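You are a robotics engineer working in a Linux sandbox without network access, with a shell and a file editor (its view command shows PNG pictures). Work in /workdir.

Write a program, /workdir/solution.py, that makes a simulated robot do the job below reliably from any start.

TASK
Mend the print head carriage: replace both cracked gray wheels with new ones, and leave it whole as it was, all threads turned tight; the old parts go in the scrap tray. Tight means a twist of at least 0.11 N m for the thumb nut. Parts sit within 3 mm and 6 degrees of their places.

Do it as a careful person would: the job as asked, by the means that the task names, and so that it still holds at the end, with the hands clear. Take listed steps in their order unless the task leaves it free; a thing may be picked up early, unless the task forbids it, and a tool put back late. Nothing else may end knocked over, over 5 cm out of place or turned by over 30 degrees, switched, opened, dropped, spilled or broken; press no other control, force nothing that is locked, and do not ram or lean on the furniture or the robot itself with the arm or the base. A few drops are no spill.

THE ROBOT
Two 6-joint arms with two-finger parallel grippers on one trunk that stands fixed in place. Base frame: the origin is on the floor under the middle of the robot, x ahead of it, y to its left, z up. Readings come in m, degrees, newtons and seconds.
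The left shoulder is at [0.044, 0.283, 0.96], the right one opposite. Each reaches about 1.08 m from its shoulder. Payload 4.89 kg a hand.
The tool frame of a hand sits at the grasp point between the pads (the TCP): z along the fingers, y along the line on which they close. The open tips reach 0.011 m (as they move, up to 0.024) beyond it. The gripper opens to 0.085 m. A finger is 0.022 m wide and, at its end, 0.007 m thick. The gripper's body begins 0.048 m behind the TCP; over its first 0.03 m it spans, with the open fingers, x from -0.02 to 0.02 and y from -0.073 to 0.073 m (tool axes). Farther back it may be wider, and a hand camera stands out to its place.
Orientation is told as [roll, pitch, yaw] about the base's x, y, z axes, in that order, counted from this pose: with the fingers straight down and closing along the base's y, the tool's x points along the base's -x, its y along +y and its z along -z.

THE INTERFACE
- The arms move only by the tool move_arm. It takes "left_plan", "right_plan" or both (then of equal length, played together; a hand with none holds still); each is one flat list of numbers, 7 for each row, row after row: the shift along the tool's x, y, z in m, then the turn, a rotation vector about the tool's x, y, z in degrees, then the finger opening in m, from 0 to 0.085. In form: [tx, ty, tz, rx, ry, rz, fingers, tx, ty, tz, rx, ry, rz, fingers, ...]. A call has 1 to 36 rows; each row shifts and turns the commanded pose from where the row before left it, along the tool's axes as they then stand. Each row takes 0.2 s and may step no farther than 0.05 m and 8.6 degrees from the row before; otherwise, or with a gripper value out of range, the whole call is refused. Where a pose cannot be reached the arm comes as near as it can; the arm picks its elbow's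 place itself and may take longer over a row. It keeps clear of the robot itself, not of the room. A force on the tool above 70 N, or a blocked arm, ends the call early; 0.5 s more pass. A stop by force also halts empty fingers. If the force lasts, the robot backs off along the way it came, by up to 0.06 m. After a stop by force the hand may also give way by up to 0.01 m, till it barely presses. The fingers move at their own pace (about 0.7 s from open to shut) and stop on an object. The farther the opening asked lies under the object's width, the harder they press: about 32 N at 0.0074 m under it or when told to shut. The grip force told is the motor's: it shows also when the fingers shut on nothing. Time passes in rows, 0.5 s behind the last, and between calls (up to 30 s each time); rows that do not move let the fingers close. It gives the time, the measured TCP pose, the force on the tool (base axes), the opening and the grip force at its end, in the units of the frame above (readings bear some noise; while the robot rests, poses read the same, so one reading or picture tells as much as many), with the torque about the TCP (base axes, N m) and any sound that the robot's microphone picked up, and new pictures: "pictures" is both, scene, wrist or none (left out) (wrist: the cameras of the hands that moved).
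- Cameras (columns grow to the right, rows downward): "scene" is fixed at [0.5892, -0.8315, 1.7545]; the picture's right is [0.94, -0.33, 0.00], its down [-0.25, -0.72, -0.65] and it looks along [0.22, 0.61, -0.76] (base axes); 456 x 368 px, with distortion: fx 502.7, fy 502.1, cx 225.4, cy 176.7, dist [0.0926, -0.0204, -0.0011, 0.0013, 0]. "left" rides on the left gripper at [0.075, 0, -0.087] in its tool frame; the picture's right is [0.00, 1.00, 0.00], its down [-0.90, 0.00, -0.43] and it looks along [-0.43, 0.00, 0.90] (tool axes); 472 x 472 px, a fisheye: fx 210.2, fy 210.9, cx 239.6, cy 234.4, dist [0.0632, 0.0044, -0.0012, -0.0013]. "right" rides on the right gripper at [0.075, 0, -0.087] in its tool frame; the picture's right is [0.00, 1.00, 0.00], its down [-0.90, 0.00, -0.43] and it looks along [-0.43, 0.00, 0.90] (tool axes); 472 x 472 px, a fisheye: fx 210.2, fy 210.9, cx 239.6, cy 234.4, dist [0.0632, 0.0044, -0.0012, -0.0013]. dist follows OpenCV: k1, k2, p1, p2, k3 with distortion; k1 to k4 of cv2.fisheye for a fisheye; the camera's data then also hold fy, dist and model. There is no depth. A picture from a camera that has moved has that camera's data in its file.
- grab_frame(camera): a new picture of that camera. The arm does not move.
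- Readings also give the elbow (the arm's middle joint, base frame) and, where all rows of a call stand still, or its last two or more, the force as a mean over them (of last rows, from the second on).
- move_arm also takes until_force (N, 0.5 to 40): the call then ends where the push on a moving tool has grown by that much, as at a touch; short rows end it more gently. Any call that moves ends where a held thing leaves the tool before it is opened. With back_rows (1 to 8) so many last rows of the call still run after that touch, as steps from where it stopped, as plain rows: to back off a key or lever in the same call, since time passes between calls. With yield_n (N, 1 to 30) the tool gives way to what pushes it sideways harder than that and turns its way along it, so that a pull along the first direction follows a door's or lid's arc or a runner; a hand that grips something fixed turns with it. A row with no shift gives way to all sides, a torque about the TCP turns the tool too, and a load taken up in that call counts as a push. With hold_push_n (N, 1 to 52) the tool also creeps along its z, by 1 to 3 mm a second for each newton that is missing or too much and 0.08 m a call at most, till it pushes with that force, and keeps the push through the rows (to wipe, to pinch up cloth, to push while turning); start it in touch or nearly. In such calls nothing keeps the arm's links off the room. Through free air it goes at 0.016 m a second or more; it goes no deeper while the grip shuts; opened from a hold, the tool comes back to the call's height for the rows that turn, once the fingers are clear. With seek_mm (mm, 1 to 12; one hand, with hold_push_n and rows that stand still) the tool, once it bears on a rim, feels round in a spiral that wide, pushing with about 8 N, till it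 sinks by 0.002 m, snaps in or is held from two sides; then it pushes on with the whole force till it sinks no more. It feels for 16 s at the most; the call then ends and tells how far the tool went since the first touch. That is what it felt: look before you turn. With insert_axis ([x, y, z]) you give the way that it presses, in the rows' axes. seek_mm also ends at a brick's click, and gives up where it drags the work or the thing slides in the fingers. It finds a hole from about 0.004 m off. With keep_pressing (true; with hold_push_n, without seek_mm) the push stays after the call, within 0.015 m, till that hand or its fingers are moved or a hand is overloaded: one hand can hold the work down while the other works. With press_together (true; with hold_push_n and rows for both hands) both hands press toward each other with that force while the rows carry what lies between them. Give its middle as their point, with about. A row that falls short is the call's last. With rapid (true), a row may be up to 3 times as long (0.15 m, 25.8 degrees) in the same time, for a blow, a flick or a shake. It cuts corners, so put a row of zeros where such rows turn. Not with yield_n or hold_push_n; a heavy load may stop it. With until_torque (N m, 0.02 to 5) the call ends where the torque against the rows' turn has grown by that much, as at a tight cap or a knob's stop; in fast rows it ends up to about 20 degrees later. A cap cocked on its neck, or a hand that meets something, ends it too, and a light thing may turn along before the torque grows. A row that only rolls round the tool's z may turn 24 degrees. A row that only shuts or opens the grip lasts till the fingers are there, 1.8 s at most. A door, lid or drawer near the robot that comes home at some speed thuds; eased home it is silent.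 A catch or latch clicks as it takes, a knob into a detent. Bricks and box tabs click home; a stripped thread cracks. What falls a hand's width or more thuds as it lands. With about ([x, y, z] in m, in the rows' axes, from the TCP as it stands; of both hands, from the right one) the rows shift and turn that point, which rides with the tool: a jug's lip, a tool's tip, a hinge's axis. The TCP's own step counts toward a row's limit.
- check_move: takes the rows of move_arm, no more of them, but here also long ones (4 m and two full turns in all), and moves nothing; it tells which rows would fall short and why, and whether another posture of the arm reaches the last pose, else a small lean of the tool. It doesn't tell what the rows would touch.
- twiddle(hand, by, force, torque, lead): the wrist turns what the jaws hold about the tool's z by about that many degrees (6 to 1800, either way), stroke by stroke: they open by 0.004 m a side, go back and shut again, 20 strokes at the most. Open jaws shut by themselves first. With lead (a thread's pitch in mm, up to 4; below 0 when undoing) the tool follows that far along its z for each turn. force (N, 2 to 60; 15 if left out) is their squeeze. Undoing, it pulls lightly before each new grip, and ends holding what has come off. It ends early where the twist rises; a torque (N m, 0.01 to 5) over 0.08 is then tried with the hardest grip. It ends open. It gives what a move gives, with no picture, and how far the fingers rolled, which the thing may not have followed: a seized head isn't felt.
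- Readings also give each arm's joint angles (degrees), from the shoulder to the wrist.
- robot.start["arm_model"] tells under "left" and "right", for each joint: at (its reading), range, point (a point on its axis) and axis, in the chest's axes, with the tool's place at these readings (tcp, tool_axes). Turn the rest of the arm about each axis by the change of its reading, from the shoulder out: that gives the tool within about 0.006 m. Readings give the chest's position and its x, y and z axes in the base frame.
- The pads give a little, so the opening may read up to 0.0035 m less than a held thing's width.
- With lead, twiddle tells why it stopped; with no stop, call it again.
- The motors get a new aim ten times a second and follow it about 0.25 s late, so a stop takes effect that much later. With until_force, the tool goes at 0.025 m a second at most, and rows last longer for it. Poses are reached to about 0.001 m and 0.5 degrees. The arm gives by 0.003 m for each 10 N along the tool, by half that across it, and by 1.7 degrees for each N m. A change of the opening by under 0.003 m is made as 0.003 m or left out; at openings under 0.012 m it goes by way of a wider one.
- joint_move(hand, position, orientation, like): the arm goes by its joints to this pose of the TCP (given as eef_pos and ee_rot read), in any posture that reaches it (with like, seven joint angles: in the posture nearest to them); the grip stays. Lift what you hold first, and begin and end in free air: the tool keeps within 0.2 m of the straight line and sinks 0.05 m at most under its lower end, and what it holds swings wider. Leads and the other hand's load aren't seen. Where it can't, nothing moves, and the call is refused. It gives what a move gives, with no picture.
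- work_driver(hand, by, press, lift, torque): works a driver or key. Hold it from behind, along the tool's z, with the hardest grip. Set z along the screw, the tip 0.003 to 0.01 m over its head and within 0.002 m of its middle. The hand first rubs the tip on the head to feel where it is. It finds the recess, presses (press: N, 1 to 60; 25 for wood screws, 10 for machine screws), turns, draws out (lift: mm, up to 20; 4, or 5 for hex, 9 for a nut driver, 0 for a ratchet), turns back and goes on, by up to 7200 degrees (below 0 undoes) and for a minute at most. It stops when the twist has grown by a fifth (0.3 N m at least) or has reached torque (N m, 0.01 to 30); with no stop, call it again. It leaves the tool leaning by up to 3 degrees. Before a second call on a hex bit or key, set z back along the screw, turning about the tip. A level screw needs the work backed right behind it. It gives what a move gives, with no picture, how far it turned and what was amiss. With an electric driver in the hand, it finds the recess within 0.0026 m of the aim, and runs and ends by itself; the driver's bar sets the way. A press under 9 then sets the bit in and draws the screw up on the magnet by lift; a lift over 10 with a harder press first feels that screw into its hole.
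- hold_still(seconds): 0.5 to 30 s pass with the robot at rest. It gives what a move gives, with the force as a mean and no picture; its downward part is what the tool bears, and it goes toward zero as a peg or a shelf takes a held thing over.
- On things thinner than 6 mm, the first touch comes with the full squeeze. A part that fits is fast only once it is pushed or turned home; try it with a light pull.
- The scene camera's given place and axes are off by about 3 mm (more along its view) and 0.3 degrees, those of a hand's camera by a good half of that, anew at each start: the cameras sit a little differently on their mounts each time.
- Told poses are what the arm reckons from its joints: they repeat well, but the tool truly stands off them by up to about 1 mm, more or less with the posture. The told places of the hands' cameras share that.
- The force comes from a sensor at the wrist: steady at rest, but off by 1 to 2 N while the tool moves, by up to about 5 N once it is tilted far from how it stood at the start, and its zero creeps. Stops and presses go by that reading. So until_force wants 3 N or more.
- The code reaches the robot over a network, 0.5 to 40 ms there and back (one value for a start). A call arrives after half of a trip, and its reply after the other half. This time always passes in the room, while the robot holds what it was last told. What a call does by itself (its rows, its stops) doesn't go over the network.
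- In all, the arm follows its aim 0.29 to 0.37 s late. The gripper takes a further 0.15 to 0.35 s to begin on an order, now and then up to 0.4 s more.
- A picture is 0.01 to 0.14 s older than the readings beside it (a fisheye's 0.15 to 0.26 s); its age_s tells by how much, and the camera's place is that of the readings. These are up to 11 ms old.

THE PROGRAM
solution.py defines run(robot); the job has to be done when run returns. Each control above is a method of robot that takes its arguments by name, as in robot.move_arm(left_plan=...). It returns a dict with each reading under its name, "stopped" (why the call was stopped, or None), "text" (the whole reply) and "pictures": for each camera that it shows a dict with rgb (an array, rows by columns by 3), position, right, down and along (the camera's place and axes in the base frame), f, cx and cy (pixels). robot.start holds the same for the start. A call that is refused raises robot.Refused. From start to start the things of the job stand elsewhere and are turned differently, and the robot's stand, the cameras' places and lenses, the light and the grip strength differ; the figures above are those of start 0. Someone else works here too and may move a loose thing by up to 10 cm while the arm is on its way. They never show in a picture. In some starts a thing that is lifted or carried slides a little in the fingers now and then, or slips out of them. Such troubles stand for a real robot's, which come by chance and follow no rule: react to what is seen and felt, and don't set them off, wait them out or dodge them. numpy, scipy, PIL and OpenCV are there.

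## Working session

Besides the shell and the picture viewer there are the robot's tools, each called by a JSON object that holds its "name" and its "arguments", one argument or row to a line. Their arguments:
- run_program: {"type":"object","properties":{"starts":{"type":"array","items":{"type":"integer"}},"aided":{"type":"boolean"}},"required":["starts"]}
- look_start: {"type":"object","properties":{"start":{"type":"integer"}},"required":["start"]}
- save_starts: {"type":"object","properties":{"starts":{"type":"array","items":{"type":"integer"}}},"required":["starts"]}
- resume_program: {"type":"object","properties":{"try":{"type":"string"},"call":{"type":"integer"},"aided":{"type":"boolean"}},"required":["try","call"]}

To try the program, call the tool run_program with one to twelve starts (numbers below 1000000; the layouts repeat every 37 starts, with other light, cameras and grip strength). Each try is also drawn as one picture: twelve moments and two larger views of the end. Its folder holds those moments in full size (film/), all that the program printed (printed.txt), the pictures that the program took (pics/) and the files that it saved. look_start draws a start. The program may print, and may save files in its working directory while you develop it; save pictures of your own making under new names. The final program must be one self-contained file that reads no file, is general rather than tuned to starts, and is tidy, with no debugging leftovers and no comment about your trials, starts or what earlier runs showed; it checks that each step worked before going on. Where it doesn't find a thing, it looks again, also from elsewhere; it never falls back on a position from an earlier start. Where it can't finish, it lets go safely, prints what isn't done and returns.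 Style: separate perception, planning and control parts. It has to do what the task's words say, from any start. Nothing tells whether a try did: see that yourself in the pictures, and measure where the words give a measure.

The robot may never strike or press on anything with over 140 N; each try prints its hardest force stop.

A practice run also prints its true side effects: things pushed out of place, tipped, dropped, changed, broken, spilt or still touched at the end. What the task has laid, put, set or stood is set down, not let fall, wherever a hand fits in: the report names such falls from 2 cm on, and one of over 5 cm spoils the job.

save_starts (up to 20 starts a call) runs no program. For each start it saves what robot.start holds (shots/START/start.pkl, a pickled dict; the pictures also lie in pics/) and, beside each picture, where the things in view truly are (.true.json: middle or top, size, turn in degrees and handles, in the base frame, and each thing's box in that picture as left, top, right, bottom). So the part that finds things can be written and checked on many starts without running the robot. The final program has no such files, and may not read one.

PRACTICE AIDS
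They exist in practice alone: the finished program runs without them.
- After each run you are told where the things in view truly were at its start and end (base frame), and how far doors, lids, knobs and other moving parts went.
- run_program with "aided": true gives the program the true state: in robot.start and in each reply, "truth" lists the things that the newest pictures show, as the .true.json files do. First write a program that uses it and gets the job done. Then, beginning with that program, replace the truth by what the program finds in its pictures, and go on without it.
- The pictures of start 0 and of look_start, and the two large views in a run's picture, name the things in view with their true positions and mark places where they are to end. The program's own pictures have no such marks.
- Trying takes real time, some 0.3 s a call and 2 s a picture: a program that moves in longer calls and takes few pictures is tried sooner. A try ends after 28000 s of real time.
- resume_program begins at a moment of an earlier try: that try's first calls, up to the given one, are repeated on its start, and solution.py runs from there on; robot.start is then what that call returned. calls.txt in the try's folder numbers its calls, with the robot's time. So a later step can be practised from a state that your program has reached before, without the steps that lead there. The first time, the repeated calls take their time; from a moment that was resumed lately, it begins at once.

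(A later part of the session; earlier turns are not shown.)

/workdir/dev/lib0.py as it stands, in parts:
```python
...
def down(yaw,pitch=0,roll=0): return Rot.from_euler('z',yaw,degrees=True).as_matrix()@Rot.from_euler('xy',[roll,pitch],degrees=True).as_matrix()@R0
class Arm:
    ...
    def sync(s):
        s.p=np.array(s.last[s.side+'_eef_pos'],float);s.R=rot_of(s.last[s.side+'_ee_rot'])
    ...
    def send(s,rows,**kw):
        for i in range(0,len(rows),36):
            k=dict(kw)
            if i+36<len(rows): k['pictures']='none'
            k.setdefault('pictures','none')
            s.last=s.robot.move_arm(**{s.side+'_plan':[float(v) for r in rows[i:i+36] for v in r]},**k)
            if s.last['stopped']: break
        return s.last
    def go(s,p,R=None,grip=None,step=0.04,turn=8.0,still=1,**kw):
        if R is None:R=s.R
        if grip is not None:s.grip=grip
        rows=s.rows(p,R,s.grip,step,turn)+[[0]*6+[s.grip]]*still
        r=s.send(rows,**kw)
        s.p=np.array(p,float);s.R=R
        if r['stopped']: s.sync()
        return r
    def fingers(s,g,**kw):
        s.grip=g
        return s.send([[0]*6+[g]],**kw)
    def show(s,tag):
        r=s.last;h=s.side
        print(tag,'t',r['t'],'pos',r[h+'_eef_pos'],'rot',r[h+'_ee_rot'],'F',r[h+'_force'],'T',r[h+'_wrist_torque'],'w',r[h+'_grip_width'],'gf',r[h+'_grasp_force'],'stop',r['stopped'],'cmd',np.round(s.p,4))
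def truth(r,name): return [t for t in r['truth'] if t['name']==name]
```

View /workdir/dev/m.png

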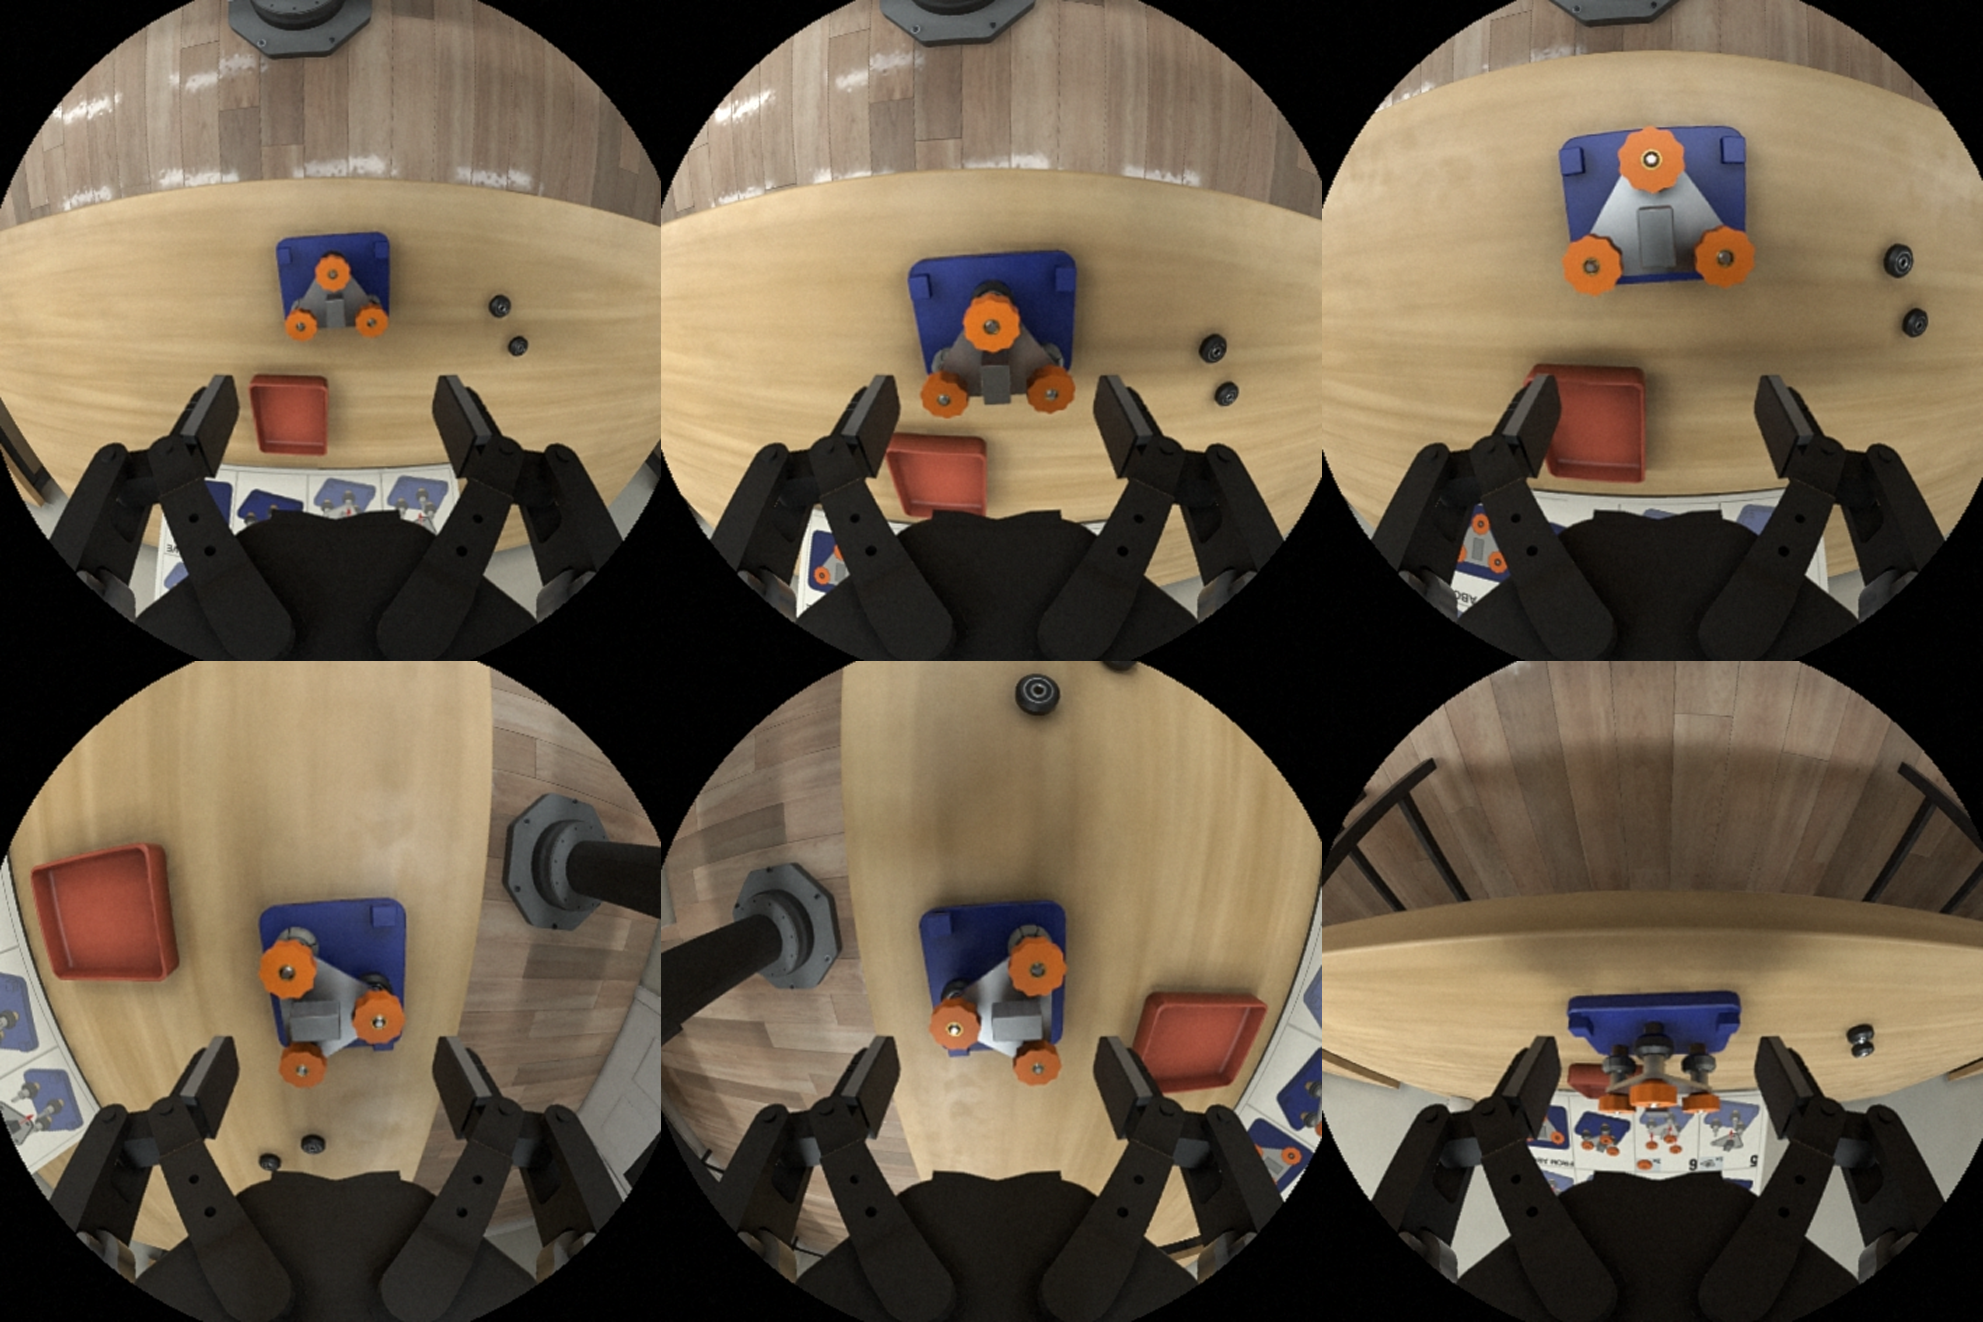

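View /workdir/dev/m1.png

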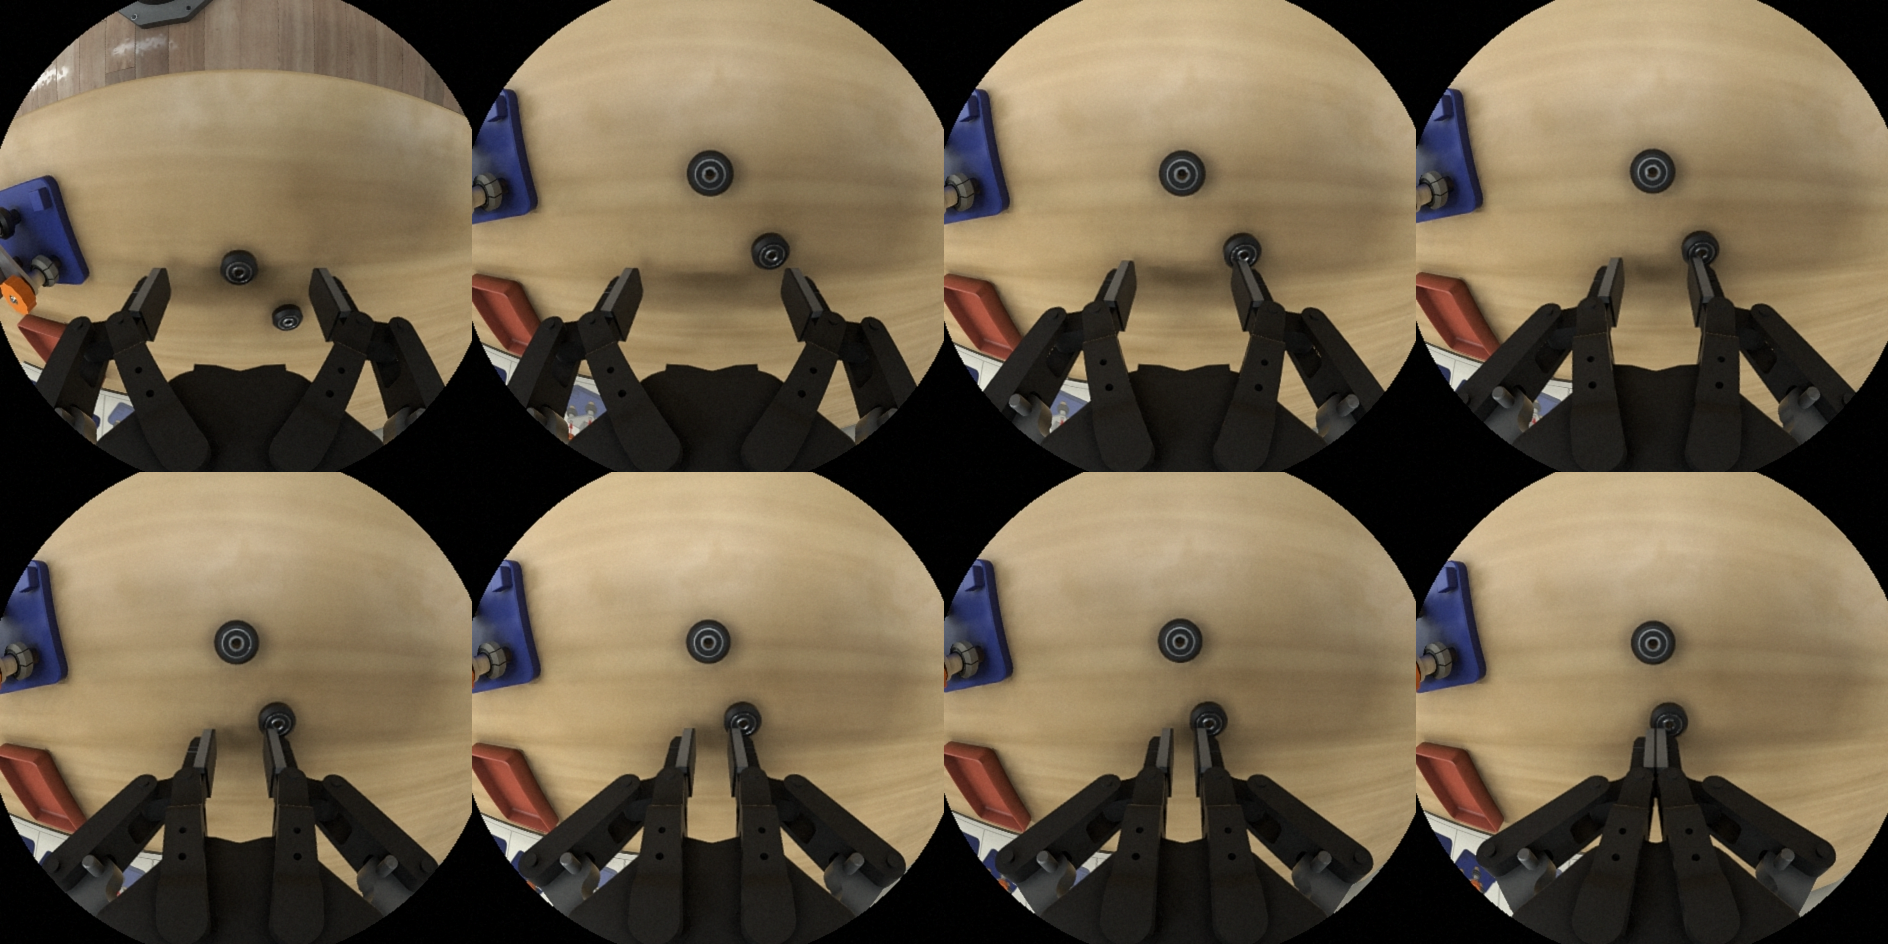

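```bash
cd /workdir; cat > dev/cam.py <<'E'
import numpy as np, cv2
def project(pic,P,pos=None,Rm=None):
    P=np.asarray(P,float)
    if Rm is None: Rm=np.array([pic['right'],pic['down'],pic['along']])
    if pos is None: pos=pic['position']
    q=(P-pos)@Rm.T
    d=pic['dist']
    if pic['model']=='fisheye':
        r=np.hypot(q[...,0],q[...,1])+1e-12; th=np.arctan2(r,q[...,2]); t2=th*th
        s=th*(1+t2*(d[0]+t2*(d[1]+t2*(d[2]+t2*d[3]))))/r
        x,y=q[...,0]*s,q[...,1]*s
    else:
        a,b=q[...,0]/q[...,2],q[...,1]/q[...,2]; r2=a*a+b*b
        k=1+r2*(d[0]+r2*(d[1]+r2*d[4]))
        x=a*k+2*d[2]*a*b+d[3]*(r2+2*a*a); y=b*k+d[2]*(r2+2*b*b)+2*d[3]*a*b
    return np.stack([pic['f']*x+pic['cx'],pic['fy']*y+pic['cy']],-1)
def ortho(pic,c,z,half,res,yaw=0):
    g=np.arange(-half,half+1e-9,res); X,Y=np.meshgrid(g,-g)
    a=np.radians(yaw)
    P=np.stack([c[0]+X*np.cos(a)-Y*np.sin(a),c[1]+X*np.sin(a)+Y*np.cos(a),np.full_like(X,z)],-1)
    uv=project(pic,P).astype(np.float32)
    return cv2.remap(pic['rgb'],uv[...,0],uv[...,1],cv2.INTER_CUBIC)
E
python3 -c "
import pickle,cv2,numpy as np,sys
sys.path.insert(0,'dev')
from cam import *
P=pickle.load(open('runs/003_start8/pics.pkl','rb'))
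a=[ortho(P[i][3],(0.763,0.114),z,0.06,0.0002,-86) for i,z in ((2,0.796),(2,0.784),(2,0.7495),(3,0.796))]
b=cv2.resize(P[5][3]['rgb'][220:340,177:297],(601,601),interpolation=cv2.INTER_CUBIC)
c=cv2.resize(P[7][3]['rgb'][140:210,203:273],(601,601),interpolation=cv2.INTER_CUBIC)
cv2.imwrite('dev/m.png',np.vstack([np.hstack(a[:3]),np.hstack([a[3],b,c])])[...,::-1])
"
```

```text
(no output)
```

View /workdir/dev/m.png

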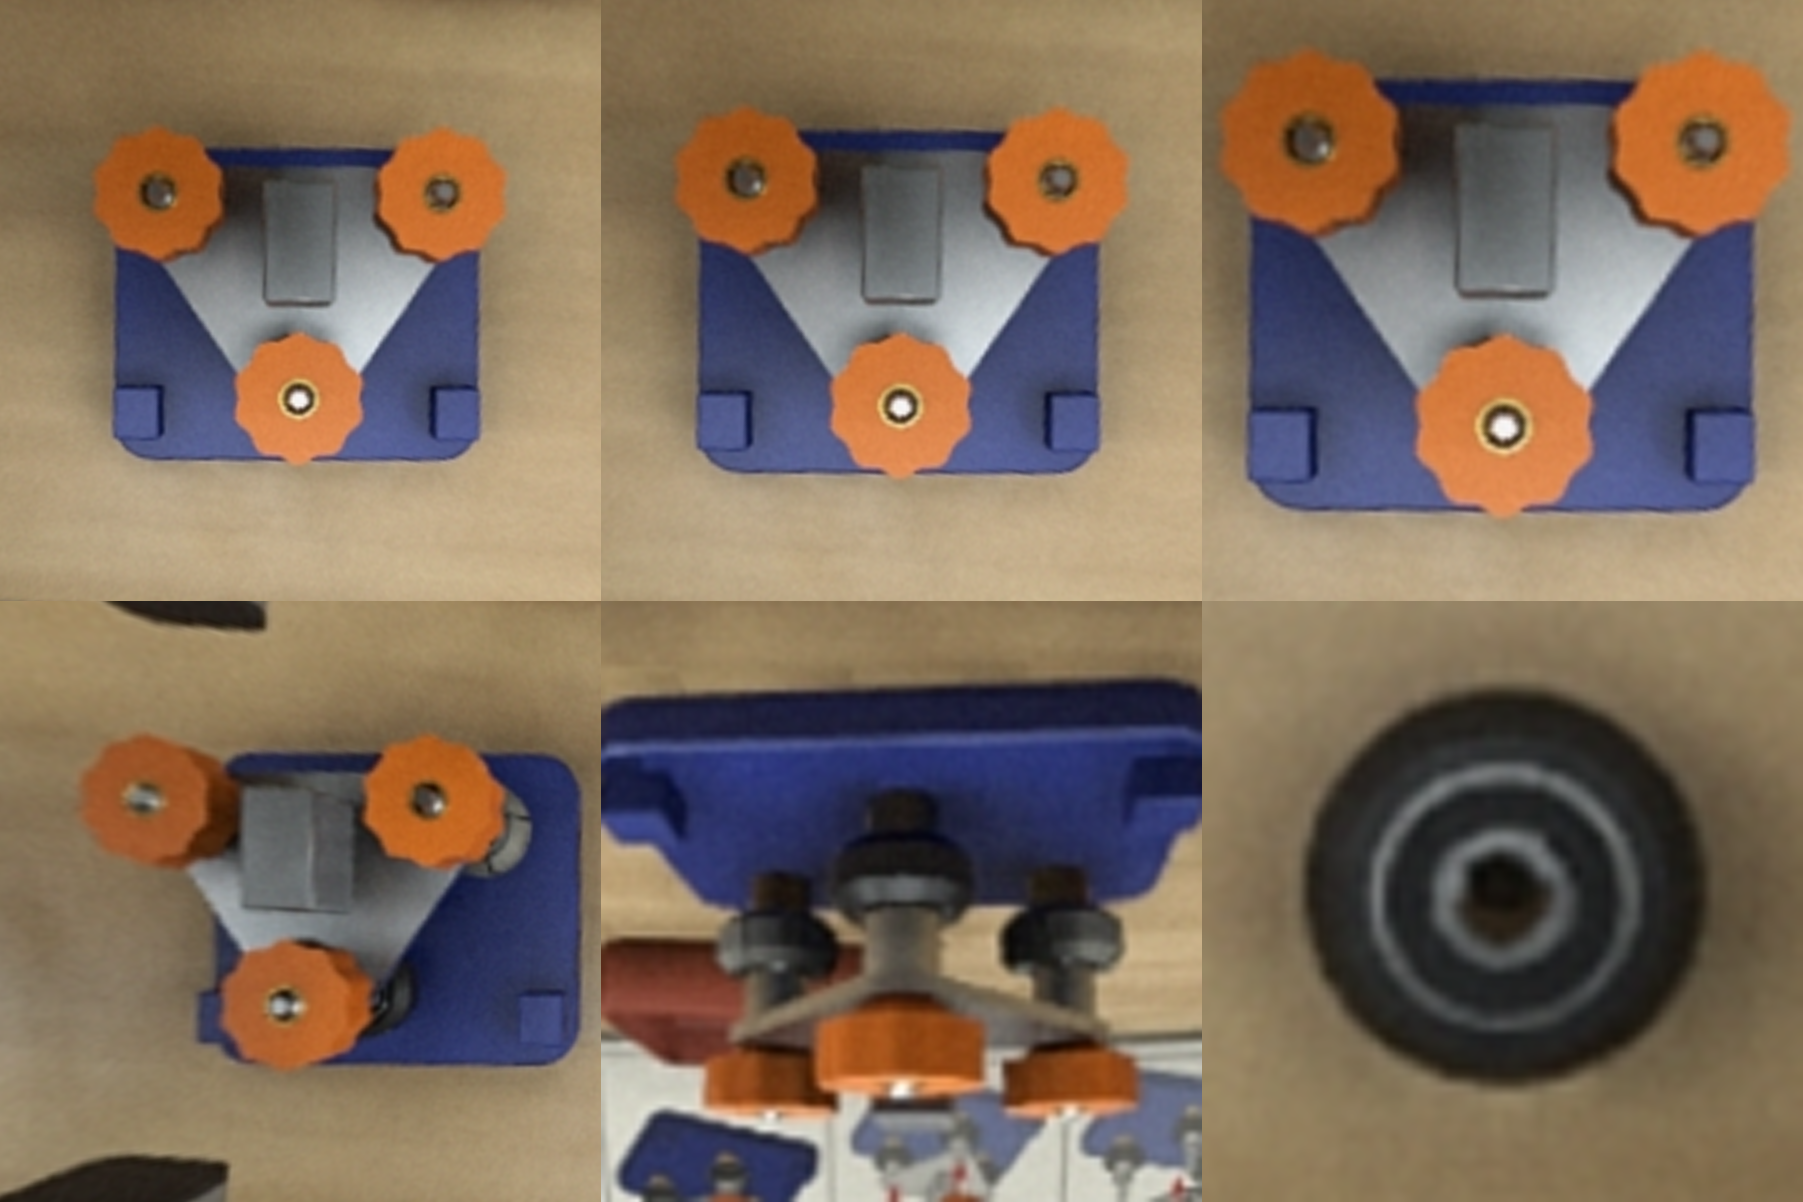

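```bash
cd /workdir; cat > dev/e2.py <<'E'
def tr(r):
    for t in r.get('truth',[]):
        if t['name'] in ('thumb nut','print head carriage','front plate'): print('    ',t['name'],t['centre'],t['yaw'],t['tilt'],t['foot_top_z'])
def run(robot):
    L=Arm(robot,'left')
    car=truth(robot.start,'print head carriage')[0]
    c=np.array(car['centre']);a=car['yaw']
    ex=np.array([math.cos(math.radians(a)),math.sin(math.radians(a)),0]);ey=np.array([-ex[1],ex[0],0])
    n=c+0.028*ex+0.0205*ey
    print(n)
    # finger direction (local) 106 deg ; yaw 0 closes along base y (90 deg)
    yaw=(a+106-90+90)%180-90
    print('yaw',yaw)
    L.go([n[0],n[1],0.86],down(yaw),grip=0.034,still=2);L.show('a')
    L.go([n[0],n[1],0.811],still=2,step=0.01,until_force=6,pictures='both');L.show('b');tr(L.last)
    r=robot.twiddle(hand='left',by=-30,force=30,lead=-0.8);L.last=r;L.show('tw');print(r['text']);print([k for k in r])
    r=robot.grab_frame(camera='left');tr(r)
    r=robot.twiddle(hand='left',by=-60,force=30,lead=-0.8);L.last=r;L.show('tw');print(r['text'][-600:])
    r=robot.grab_frame(camera='left');tr(r)
    r=robot.twiddle(hand='left',by=-360,force=30,lead=-0.8);L.last=r;L.show('tw');print(r['text'][-600:])
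    r=robot.grab_frame(camera='left');tr(r)
E
cat dev/lib0.py dev/e2.py > solution.py
```

```text
(no output)
```

{"name": "run_program", "arguments": {
  "starts": [8],
  "aided": true
}}

```text
start 8: the program ran to its end; ended at 45 s after 8 calls; force stops 0; side effects: none; picture: runs/004_start8/film.png
truly, at the start (base frame, m): print head carriage middle [0.763, 0.114, 0.769], turned -86.0 degrees; roller wheel middle [0.785, 0.284, 0.745], turned -74.0 degrees; roller wheel middle [0.832, 0.321, 0.745], turned 123.0 degrees; aluminum spacer middle [0.784, 0.087, 0.775], turned -86.0 degrees; roller wheel middle [0.742, 0.112, 0.764], turned -86.0 degrees; front plate middle [0.762, 0.113, 0.79], turned -86.0 degrees; thumb nut middle [0.781, 0.143, 0.79], turned -86.0 degrees; thumb nut middle [0.784, 0.087, 0.79], turned -86.0 degrees; thumb nut middle [0.742, 0.112, 0.79], turned -86.0 degrees; cracked gray wheel middle [0.781, 0.143, 0.764], turned -86.0 degrees; cracked gray wheel middle [0.784, 0.087, 0.764], turned -86.0 degrees; scrap tray inside top [0.922, 0.063, 0.744], turned -1.0 degrees
truly, at the end (base frame, m): print head carriage middle [0.767, 0.054, 0.769], turned 82.0 degrees; roller wheel middle [0.785, 0.284, 0.745], turned -74.0 degrees; aluminum spacer middle [0.743, 0.029, 0.775], turned 81.0 degrees; roller wheel middle [0.832, 0.321, 0.745], turned 123.0 degrees; roller wheel middle [0.787, 0.051, 0.764], turned 81.0 degrees; front plate middle [0.766, 0.053, 0.79], turned 82.0 degrees; thumb nut middle [0.743, 0.029, 0.79], turned 82.0 degrees; thumb nut middle [0.751, 0.084, 0.79], turned 82.0 degrees; thumb nut middle [0.787, 0.051, 0.79], turned 82.0 degrees; cracked gray wheel middle [0.743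, 0.029, 0.764], turned 81.0 degrees; cracked gray wheel middle [0.751, 0.085, 0.764], turned 81.0 degrees; scrap tray inside top [0.936, 0.065, 0.744], turned 2.0 degrees; scrap tray middle [0.936, 0.065, 0.751], turned 2.0 degrees; leaflet middle [1.123, 0.077, 0.873], turned -90.0 degrees
on', 'chest axes', 'fingers rolled', 'strokes', 'truth', 'pictures']
     print head carriage [0.753, 0.099, 0.769] -56.0 0 [0.74, 0.798]
     front plate [0.753, 0.099, 0.79] -56.0 0 [0.781, 0.8]
     thumb nut [0.754, 0.134, 0.79] -56.0 0 [0.784, 0.796]
     thumb nut [0.785, 0.087, 0.79] -56.0 0 [0.784, 0.796]
     thumb nut [0.736, 0.088, 0.79] -56.0 0 [0.784, 0.796]
tw t 18.9 pos [0.7847, 0.0869, 0.8113] rot [-0.2, 0.2, 19.9] F [-0.1, 0.4, -0.3] T [-0.05, 0.0, -0.01] w 0.0381 gf 0.1 stop None cmd [0.7854 0.0875 0.811 ]
rip_width: 0.0381
left_grasp_force: 0.1
left_joint angles: [14.9, 51.7, 0.0, 64.1, 115.7, 89.8, 34.8]
left_elbow: [0.3802, 0.327, 1.224]
right_eef_pos: [0.5761, -0.1944, 0.9927]
right_ee_rot: [0.0, 0.0, 0.0]
right_force: [-0.3, -0.5, -0.1]
right_mean force: [-0.27, -0.41, -0.1]
right_wrist_torque: [0.08, -0.05, 0.0]
right_grip_width: 0.0851
right_grasp_force: 0.0
right_joint angles: [9.8, 11.1, 0.0, 100.2, 111.3, 90.0, 9.9]
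right_elbow: [0.139, -0.399, 1.3769]
chest position: [-0.0001, 0.0, 0.9598]
chest axes: [[1.0, 0.0, 0.0], [0.0, 1.0, 0.0], [0.0, 0.0, 1.0]]
fingers rolled: -60.0
strokes: 1
     print head carriage [0.759, 0.066, 0.769] 4.0 0 [0.74, 0.798]
     front plate [0.759, 0.066, 0.79] 4.0 0 [0.781, 0.8]
     thumb nut [0.73, 0.084, 0.79] 4.0 0 [0.784, 0.796]
     thumb nut [0.785, 0.088, 0.79] 4.0 0 [0.784, 0.796]
     thumb nut [0.76, 0.045, 0.79] 4.0 0 [0.784, 0.796]
tw t 45.0 pos [0.7858, 0.088, 0.8092] rot [-0.3, 0.0, -39.9] F [-0.2, 0.2, -0.5] T [-0.01, -0.02, 0.01] w 0.0 gf 36.1 stop the grip shut on nothing cmd [0.7854 0.0875 0.811 ]
left_joint angles: [14.8, 51.9, 0.0, 64.0, 115.7, 89.7, -25.1]
left_elbow: [0.3808, 0.3281, 1.2221]
right_eef_pos: [0.5761, -0.1944, 0.9927]
right_ee_rot: [0.0, 0.0, 0.0]
right_force: [-0.4, -0.4, 0.0]
right_mean force: [-0.27, -0.47, -0.09]
right_wrist_torque: [0.07, -0.06, -0.01]
right_grip_width: 0.0851
right_grasp_force: 0.1
right_joint angles: [9.8, 11.1, 0.0, 100.2, 111.3, 90.0, 9.9]
right_elbow: [0.139, -0.399, 1.3769]
chest position: [-0.0001, 0.0, 0.9598]
chest axes: [[1.0, 0.0, 0.0], [0.0, 1.0, 0.0], [0.0, 0.0, 1.0]]
fingers rolled: -120.0
strokes: 2
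stopped: the grip shut on nothing
     print head carriage [0.767, 0.054, 0.769] 82.0 0 [0.74, 0.798]
     front plate [0.766, 0.053, 0.79] 82.0 0 [0.781, 0.8]
     thumb nut [0.743, 0.029, 0.79] 82.0 0 [0.784, 0.796]
     thumb nut [0.751, 0.084, 0.79] 82.0 0 [0.784, 0.796]
     thumb nut [0.787, 0.051, 0.79] 82.0 0 [0.784, 0.796]
```

```bash
cd /workdir; d=$(ls -d runs/* | tail -1); echo $d; cat $d/printed.txt | cut -c1-400
```

```text
runs/004_start8
[0.78540324 0.08749821 0.769     ]
yaw -70.0
a t 2.9 pos [0.785, 0.0875, 0.8595] rot [-0.2, -0.1, -70.0] F [-0.1, 0.1, -0.2] T [-0.01, 0.0, 0.01] w 0.0339 gf 0.0 stop None cmd [0.7854 0.0875 0.86  ]
b t 5.9 pos [0.7848, 0.0873, 0.811] rot [-0.2, -0.1, -70.0] F [-0.2, 0.1, -0.1] T [0.0, -0.03, 0.02] w 0.0339 gf 0.1 stop None cmd [0.7854 0.0875 0.811 ]
     print head carriage [0.763, 0.114, 0.769] -86.0 0 [0.74, 0.798]
     front plate [0.762, 0.113, 0.79] -86.0 0 [0.781, 0.8]
     thumb nut [0.781, 0.143, 0.79] -86.0 0 [0.784, 0.796]
     thumb nut [0.784, 0.087, 0.79] -86.0 0 [0.784, 0.796]
     thumb nut [0.742, 0.112, 0.79] -86.0 0 [0.784, 0.796]
tw t 11.8 pos [0.7847, 0.0872, 0.8112] rot [-0.2, -0.1, -40.0] F [0.0, 0.2, -0.2] T [-0.02, 0.0, 0.0] w 0.0381 gf 0.2 stop None cmd [0.7854 0.0875 0.811 ]
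t: 11.8
left_eef_pos: [0.7847, 0.0872, 0.8112]
left_ee_rot: [-0.2, -0.1, -40.0]
left_force: [0.0, 0.2, -0.2]
left_mean force: [0.0, -0.06, -0.08]
left_wrist_torque: [-0.02, 0.0, 0.0]
left_grip_width: 0.0381
left_grasp_force: 0.2
left_joint angles: [14.9, 51.6, 0.0, 64.2, 115.8, 89.7, -25.1]
left_elbow: [0.3799, 0.3281, 1.2241]
right_eef_pos: [0.5761, -0.1944, 0.9927]
right_ee_rot: [0.0, 0.0, 0.0]
right_force: [-0.2, -0.5, -0.1]
right_mean force: [-0.29, -0.38, -0.1]
right_wrist_torque: [0.08, -0.03, -0.01]
right_grip_width: 0.0851
right_grasp_force: 0.0
right_joint angles: [9.8, 11.1, 0.0, 100.2, 111.3, 90.0, 9.9]
right_elbow: [0.139, -0.399, 1.3769]
chest position: [-0.0001, 0.0, 0.9598]
chest axes: [[1.0, 0.0, 0.0], [0.0, 1.0, 0.0], [0.0, 0.0, 1.0]]
fingers rolled: -30.0
strokes: 1
['stopped', 'text', 't', 'left_eef_pos', 'left_ee_rot', 'left_force', 'left_mean force', 'left_wrist_torque', 'left_grip_width', 'left_grasp_force', 'left_joint angles', 'left_elbow', 'right_eef_pos', 'right_ee_rot', 'right_force', 'right_mean force', 'right_wrist_torque', 'right_grip_width', 'right_grasp_force', 'right_joint angles', 'right_elbow', 'chest position', 'chest axes', 'fingers rolled'
     print head carriage [0.753, 0.099, 0.769] -56.0 0 [0.74, 0.798]
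     front plate [0.753, 0.099, 0.79] -56.0 0 [0.781, 0.8]
     thumb nut [0.754, 0.134, 0.79] -56.0 0 [0.784, 0.796]
     thumb nut [0.785, 0.087, 0.79] -56.0 0 [0.784, 0.796]
     thumb nut [0.736, 0.088, 0.79] -56.0 0 [0.784, 0.796]
tw t 18.9 pos [0.7847, 0.0869, 0.8113] rot [-0.2, 0.2, 19.9] F [-0.1, 0.4, -0.3] T [-0.05, 0.0, -0.01] w 0.0381 gf 0.1 stop None cmd [0.7854 0.0875 0.811 ]
rip_width: 0.0381
left_grasp_force: 0.1
left_joint angles: [14.9, 51.7, 0.0, 64.1, 115.7, 89.8, 34.8]
left_elbow: [0.3802, 0.327, 1.224]
right_eef_pos: [0.5761, -0.1944, 0.9927]
right_ee_rot: [0.0, 0.0, 0.0]
right_force: [-0.3, -0.5, -0.1]
right_mean force: [-0.27, -0.41, -0.1]
right_wrist_torque: [0.08, -0.05, 0.0]
right_grip_width: 0.0851
right_grasp_force: 0.0
right_joint angles: [9.8, 11.1, 0.0, 100.2, 111.3, 90.0, 9.9]
right_elbow: [0.139, -0.399, 1.3769]
chest position: [-0.0001, 0.0, 0.9598]
chest axes: [[1.0, 0.0, 0.0], [0.0, 1.0, 0.0], [0.0, 0.0, 1.0]]
fingers rolled: -60.0
strokes: 1
     print head carriage [0.759, 0.066, 0.769] 4.0 0 [0.74, 0.798]
     front plate [0.759, 0.066, 0.79] 4.0 0 [0.781, 0.8]
     thumb nut [0.73, 0.084, 0.79] 4.0 0 [0.784, 0.796]
     thumb nut [0.785, 0.088, 0.79] 4.0 0 [0.784, 0.796]
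     thumb nut [0.76, 0.045, 0.79] 4.0 0 [0.784, 0.796]
tw t 45.0 pos [0.7858, 0.088, 0.8092] rot [-0.3, 0.0, -39.9] F [-0.2, 0.2, -0.5] T [-0.01, -0.02, 0.01] w 0.0 gf 36.1 stop the grip shut on nothing cmd [0.7854 0.0875 0.811 ]
left_joint angles: [14.8, 51.9, 0.0, 64.0, 115.7, 89.7, -25.1]
left_elbow: [0.3808, 0.3281, 1.2221]
right_eef_pos: [0.5761, -0.1944, 0.9927]
right_ee_rot: [0.0, 0.0, 0.0]
right_force: [-0.4, -0.4, 0.0]
right_mean force: [-0.27, -0.47, -0.09]
right_wrist_torque: [0.07, -0.06, -0.01]
right_grip_width: 0.0851
right_grasp_force: 0.1
right_joint angles: [9.8, 11.1, 0.0, 100.2, 111.3, 90.0, 9.9]
right_elbow: [0.139, -0.399, 1.3769]
chest position: [-0.0001, 0.0, 0.9598]
chest axes: [[1.0, 0.0, 0.0], [0.0, 1.0, 0.0], [0.0, 0.0, 1.0]]
fingers rolled: -120.0
strokes: 2
stopped: the grip shut on nothing
     print head carriage [0.767, 0.054, 0.769] 82.0 0 [0.74, 0.798]
     front plate [0.766, 0.053, 0.79] 82.0 0 [0.781, 0.8]
     thumb nut [0.743, 0.029, 0.79] 82.0 0 [0.784, 0.796]
     thumb nut [0.751, 0.084, 0.79] 82.0 0 [0.784, 0.796]
     thumb nut [0.787, 0.051, 0.79] 82.0 0 [0.784, 0.796]
```

```bash
cd /workdir; cat > dev/e3.py <<'E'
import time
def tr(r,names=('thumb nut','print head carriage')):
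    print('    ',[(t['name'][:5],t['centre'],t['yaw'],t['tilt']) for t in r.get('truth',[]) if t['name'] in names], 'real %.1f'%(time.time()-T0))
def run(robot):
    global T0; T0=time.time()
    L=Arm(robot,'left')
    car=truth(robot.start,'print head carriage')[0]
    c=np.array(car['centre']);a=car['yaw']
    n=np.array([0.7843,0.0873,0.79])
    yaw=(a+106-90+90)%180-90
    L.go([n[0],n[1],0.86],down(yaw-30),grip=0.034,still=2);L.show('a')
    L.go([n[0],n[1],0.812],still=2,step=0.02,pictures='wrist');L.show('b');tr(L.last)
    L.fingers(0.0);L.show('shut')
    r=L.send([[0]*6+[0]]*3,hold_push_n=15);L.show('push');print(r['text'][-200:])
    for i in range(4):
        r=L.send([[0,0,0,0,0,-2.5,0]]*2,hold_push_n=15,keep_pressing=True);L.show('turn')
    r=L.send([[0,0,0,0,0,-10,0]]*4,hold_push_n=15,pictures='wrist');L.show('turn');tr(r)
    L.fingers(0.034);L.sync();L.show('open')
    L.go([L.p[0],L.p[1],0.812],down(yaw-30),turn=20,pictures='wrist');L.show('back');tr(L.last)
    for i in range(5):
        r=robot.twiddle(hand='left',by=-360,force=15,lead=-0.8);L.last=r;L.show('tw');print(r['text'][r['text'].find('fingers rolled'):])
        r2=robot.grab_frame(camera='left');tr(r2)
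        if r['stopped']: break
        L.sync();L.grip=0.034
        L.go(L.p,down(yaw-30),turn=20)
E
cat dev/lib0.py dev/e3.py > solution.py
```

```text
(no output)
```

{"name": "run_program", "arguments": {
  "starts": [8],
  "aided": true
}}

```text
start 8: the program ran to its end; ended at 50 s after 16 calls; force stops 0; side effects: none; picture: runs/005_start8/film.png
truly, at the start (base frame, m): print head carriage middle [0.763, 0.114, 0.769], turned -86.0 degrees; roller wheel middle [0.785, 0.284, 0.745], turned -74.0 degrees; roller wheel middle [0.832, 0.321, 0.745], turned 123.0 degrees; aluminum spacer middle [0.784, 0.087, 0.775], turned -86.0 degrees; roller wheel middle [0.742, 0.112, 0.764], turned -86.0 degrees; front plate middle [0.762, 0.113, 0.79], turned -86.0 degrees; thumb nut middle [0.781, 0.143, 0.79], turned -86.0 degrees; thumb nut middle [0.784, 0.087, 0.79], turned -86.0 degrees; thumb nut middle [0.742, 0.112, 0.79], turned -86.0 degrees; cracked gray wheel middle [0.781, 0.143, 0.764], turned -86.0 degrees; cracked gray wheel middle [0.784, 0.087, 0.764], turned -86.0 degrees; scrap tray inside top [0.922, 0.063, 0.744], turned -1.0 degrees
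truly, at the end (base frame, m): print head carriage middle [0.747, 0.09, 0.769], turned 7.0 degrees; roller wheel middle [0.785, 0.284, 0.745], turned -74.0 degrees; roller wheel middle [0.832, 0.321, 0.745], turned 123.0 degrees; roller wheel middle [0.75, 0.07, 0.764], turned 7.0 degrees; aluminum spacer middle [0.75, 0.07, 0.775], turned 7.0 degrees; front plate middle [0.747, 0.09, 0.79], turned 6.0 degrees; thumb nut middle [0.717, 0.107, 0.79], turned 7.0 degrees; thumb nut middle [0.773, 0.113, 0.791], turned -89.0 degrees; thumb nut middle [0.749, 0.07, 0.79], turned 7.0 degrees; cracked gray wheel middle [0.717, 0.107, 0.764], turned 6.0 degrees; cracked gray wheel middle [0.773, 0.113, 0.764], turned 6.0 degrees; scrap tray inside top [0.922, 0.063, 0.744], turned -1.0 degrees; scrap tray middle [0.922, 0.063, 0.751], turned -1.0 degrees; leaflet middle [1.123, 0.077, 0.873], turned -90.0 degrees
-0.399, 1.3769]
left joints allow a turn about the tool's z of: [90.0, -260.0]
chest position: [-0.0006, 0.0, 0.9598]
chest axes: [[1.0, 0.0, 0.0005], [0.0, 1.0, 0.0], [-0.0005, 0.0, 1.0]]
turn t 9.0 pos [0.7845, 0.087, 0.8119] rot [0.0, 0.0, -95.3] F [-0.9, 0.1, 15.2] T [0.07, 0.16, -0.19] w 0.0252 gf 44.6 stop None cmd [0.7843 0.0873 0.812 ]
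turn t 10.1 pos [0.7844, 0.0871, 0.8119] rot [0.1, 0.0, -90.5] F [-1.2, 0.4, 14.7] T [0.02, 0.18, -0.18] w 0.0252 gf 45.2 stop None cmd [0.7843 0.0873 0.812 ]
turn t 11.1 pos [0.7844, 0.0871, 0.8119] rot [0.1, -0.1, -85.4] F [-1.3, 0.2, 15.1] T [0.05, 0.18, -0.13] w 0.0252 gf 44.9 stop None cmd [0.7843 0.0873 0.812 ]
turn t 12.2 pos [0.7843, 0.0871, 0.8119] rot [0.1, -0.1, -80.3] F [-1.2, 0.1, 14.3] T [0.06, 0.2, -0.1] w 0.0252 gf 45.0 stop None cmd [0.7843 0.0873 0.812 ]
turn t 13.7 pos [0.7839, 0.0868, 0.812] rot [0.1, -0.3, -40.1] F [-2.8, 0.4, 16.2] T [0.03, 0.11, -0.02] w 0.0252 gf 44.6 stop None cmd [0.7843 0.0873 0.812 ]
     [('print', [0.763, 0.113, 0.769], -86.0, 0), ('thumb', [0.781, 0.143, 0.79], -86.0, 0), ('thumb', [0.785, 0.087, 0.791], -27.0, 0), ('thumb', [0.742, 0.112, 0.79], -86.0, 0)] real 64.8
open t 15.4 pos [0.784, 0.0868, 0.812] rot [0.1, -0.2, -40.0] F [-0.3, 0.1, -0.3] T [0.0, -0.03, 0.01] w 0.0339 gf 0.0 stop None cmd [0.784  0.0868 0.812 ]
back t 17.1 pos [0.7837, 0.086, 0.8068] rot [-0.6, 0.0, -100.0] F [0.0, -2.7, 7.6] T [0.01, 0.18, 0.07] w 0.0344 gf 1.4 stop None cmd [0.784  0.0868 0.812 ]
     [('print', [0.769, 0.121, 0.769], -89.0, 0), ('thumb', [0.788, 0.149, 0.79], -89.0, 0), ('thumb', [0.789, 0.093, 0.791], -31.0, 0), ('thumb', [0.748, 0.121, 0.79], -89.0, 0)] real 79.2
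tw t 44.0 pos [0.7842, 0.0868, 0.8091] rot [-0.3, 0.5, 79.9] F [-0.2, 0.2, -0.6] T [-0.03, -0.03, -0.01] w 0.0381 gf 0.1 stop None cmd [0.784  0.0868 0.812 ]
fingers rolled: -360.0
strokes: 3
     [('print', [0.766, 0.049, 0.769], 26.0, 0), ('thumb', [0.732, 0.055, 0.79], 26.0, 0), ('thumb', [0.783, 0.079, 0.791], -83.0, 0), ('thumb', [0.775, 0.03, 0.79], 26.0, 0)] real 261.3
tw t 49.5 pos [0.784, 0.0864, 0.8091] rot [0.0, 0.3, -100.0] F [-0.3, 0.5, -0.7] T [-0.07, -0.05, -0.01] w 0.0 gf 35.5 stop the jaws are shut, and hold nothing cmd [0.7842 0.0868 0.8091]
fingers rolled: 0.0
strokes: 0
stopped: the jaws are shut, and hold nothing
     [('print', [0.747, 0.09, 0.769], 7.0, 0), ('thumb', [0.717, 0.107, 0.79], 7.0, 0), ('thumb', [0.773, 0.113, 0.791], -89.0, 0), ('thumb', [0.749, 0.07, 0.79], 7.0, 0)] real 293.5
```

```bash
cd /workdir; d=$(ls -d runs/* | tail -1); echo $d; head -c 3500 $d/printed.txt | cut -c1-400
```

```text
runs/005_start8
a t 3.7 pos [0.7841, 0.0867, 0.8597] rot [-0.1, 0.0, -99.8] F [-0.3, 0.2, -0.5] T [-0.02, -0.03, 0.01] w 0.0339 gf 0.0 stop None cmd [0.7843 0.0873 0.86  ]
b t 5.4 pos [0.784, 0.0872, 0.8119] rot [-0.1, 0.0, -99.7] F [0.0, 0.0, -0.1] T [0.01, 0.01, 0.01] w 0.0339 gf 0.1 stop None cmd [0.7843 0.0873 0.812 ]
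     [('print', [0.763, 0.114, 0.769], -86.0, 0), ('thumb', [0.781, 0.143, 0.79], -86.0, 0), ('thumb', [0.784, 0.087, 0.79], -86.0, 0), ('thumb', [0.742, 0.112, 0.79], -86.0, 0)] real 3.4
shut t 6.7 pos [0.784, 0.0872, 0.812] rot [-0.1, 0.0, -99.8] F [-0.1, 0.1, 0.2] T [-0.01, 0.01, 0.01] w 0.0252 gf 44.6 stop None cmd [0.7843 0.0873 0.812 ]
push t 7.9 pos [0.7842, 0.0871, 0.8119] rot [-0.1, 0.1, -99.7] F [-4.2, 1.9, 17.0] T [0.04, 0.21, 0.02] w 0.0252 gf 45.1 stop None cmd [0.7843 0.0873 0.812 ]
ow: [0.139, -0.399, 1.3769]
left joints allow a turn about the tool's z of: [90.0, -260.0]
chest position: [-0.0006, 0.0, 0.9598]
chest axes: [[1.0, 0.0, 0.0005], [0.0, 1.0, 0.0], [-0.0005, 0.0, 1.0]]
turn t 9.0 pos [0.7845, 0.087, 0.8119] rot [0.0, 0.0, -95.3] F [-0.9, 0.1, 15.2] T [0.07, 0.16, -0.19] w 0.0252 gf 44.6 stop None cmd [0.7843 0.0873 0.812 ]
turn t 10.1 pos [0.7844, 0.0871, 0.8119] rot [0.1, 0.0, -90.5] F [-1.2, 0.4, 14.7] T [0.02, 0.18, -0.18] w 0.0252 gf 45.2 stop None cmd [0.7843 0.0873 0.812 ]
turn t 11.1 pos [0.7844, 0.0871, 0.8119] rot [0.1, -0.1, -85.4] F [-1.3, 0.2, 15.1] T [0.05, 0.18, -0.13] w 0.0252 gf 44.9 stop None cmd [0.7843 0.0873 0.812 ]
turn t 12.2 pos [0.7843, 0.0871, 0.8119] rot [0.1, -0.1, -80.3] F [-1.2, 0.1, 14.3] T [0.06, 0.2, -0.1] w 0.0252 gf 45.0 stop None cmd [0.7843 0.0873 0.812 ]
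turn t 13.7 pos [0.7839, 0.0868, 0.812] rot [0.1, -0.3, -40.1] F [-2.8, 0.4, 16.2] T [0.03, 0.11, -0.02] w 0.0252 gf 44.6 stop None cmd [0.7843 0.0873 0.812 ]
     [('print', [0.763, 0.113, 0.769], -86.0, 0), ('thumb', [0.781, 0.143, 0.79], -86.0, 0), ('thumb', [0.785, 0.087, 0.791], -27.0, 0), ('thumb', [0.742, 0.112, 0.79], -86.0, 0)] real 64.8
open t 15.4 pos [0.784, 0.0868, 0.812] rot [0.1, -0.2, -40.0] F [-0.3, 0.1, -0.3] T [0.0, -0.03, 0.01] w 0.0339 gf 0.0 stop None cmd [0.784  0.0868 0.812 ]
back t 17.1 pos [0.7837, 0.086, 0.8068] rot [-0.6, 0.0, -100.0] F [0.0, -2.7, 7.6] T [0.01, 0.18, 0.07] w 0.0344 gf 1.4 stop None cmd [0.784  0.0868 0.812 ]
     [('print', [0.769, 0.121, 0.769], -89.0, 0), ('thumb', [0.788, 0.149, 0.79], -89.0, 0), ('thumb', [0.789, 0.093, 0.791], -31.0, 0), ('thumb', [0.748, 0.121, 0.79], -89.0, 0)] real 79.2
tw t 44.0 pos [0.7842, 0.0868, 0.8091] rot [-0.3, 0.5, 79.9] F [-0.2, 0.2, -0.6] T [-0.03, -0.03, -0.01] w 0.0381 gf 0.1 stop None cmd [0.784  0.0868 0.812 ]
fingers rolled: -360.0
strokes: 3
     [('print', [0.766, 0.049, 0.769], 26.0, 0), ('thumb', [0.732, 0.055, 0.79], 26.0, 0), ('thumb', [0.783, 0.079, 0.791], -83.0, 0), ('thumb', [0.775, 0.03, 0.79], 26.0, 0)] real 261.3
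tw t 49.5 pos [0.784, 0.0864, 0.8091] rot [0.0, 0.3, -100.0] F [-0.3, 0.5, -0.7] T [-0.07, -0.05, -0.01] w 0.0 gf 35.5 stop the jaws are shut, and hold nothing cmd [0.7842 0.0868 0.8091]
fingers rolled: 0.0
strokes: 0
stopped: the jaws are shut, and hold nothing
     [('print', [0.747, 0.09, 0.769], 7.0, 0), ('thumb', [0.717, 0.107, 0.79], 7.0, 0), ('thumb', [0.773, 0.113, 0.791], -89.0, 0), ('thumb', [0.749, 0.07, 0.79], 7.0, 0)] real 293.5
```

```bash
cd /workdir; cat > dev/e4.py <<'E'
import time
def tr(r,names=('thumb nut','print head carriage')):
    print('    ',[(t['name'][:5],t['centre'],t['yaw'],t['tilt']) for t in r.get('truth',[]) if t['name'] in names], 'real %.1f'%(time.time()-T0))
def run(robot):
    global T0; T0=time.time(); print(T0)
    L=Arm(robot,'left')
    car=truth(robot.start,'print head carriage')[0]
    c=np.array(car['centre']);a=car['yaw']
    ex=np.array([math.cos(math.radians(a)),math.sin(math.radians(a)),0]);ey=np.array([-ex[1],ex[0],0])
    n=c+0.028*ex+0.0205*ey
    n=min((np.array(t['centre']) for t in truth(robot.start,'thumb nut')),key=lambda p:np.linalg.norm(p-n))
    yaw=(a+106-90+90)%180-90
    z=0.812
    L.go([n[0],n[1],0.86],down(yaw-30),grip=0.033,still=2);L.show('a')
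    L.go([n[0],n[1],z],still=2,step=0.02,pictures='wrist');L.show('b');tr(L.last)
    def stroke(push,g):
        return [[0]*6+[g],[0,0,push,0,0,0,g]]+[[0,0,0,0,0,-20,g]]*3+[[0,0,-push,0,0,0,g],[0]*6+[0.032]]+[[0,0,0,0,0,20,0.032]]*3
    r=L.send(stroke(0.009,0.0),pictures='wrist');L.show('first');tr(r)
    for i in range(8):
        r=L.send(stroke(0.002,0.021)*3,pictures='wrist');L.show('s%d'%i);tr(r)
        m=min((np.array(t['centre']) for t in truth(r,'thumb nut')),key=lambda p:np.linalg.norm(p-n))
        if r['stopped'] or np.linalg.norm((m-n)[:2])>0.003: break
        L.go([L.p[0],L.p[1],m[2]+0.022],grip=0.032,still=0)
    L.fingers(0.021);L.go(L.p+[0,0,0.003],pictures='wrist');L.show('lift');tr(L.last)
    L.go(L.p+[0,0,0.004],pictures='wrist');L.show('lift');tr(L.last)
E
cat dev/lib0.py dev/e4.py > solution.py
```

```text
(no output)
```

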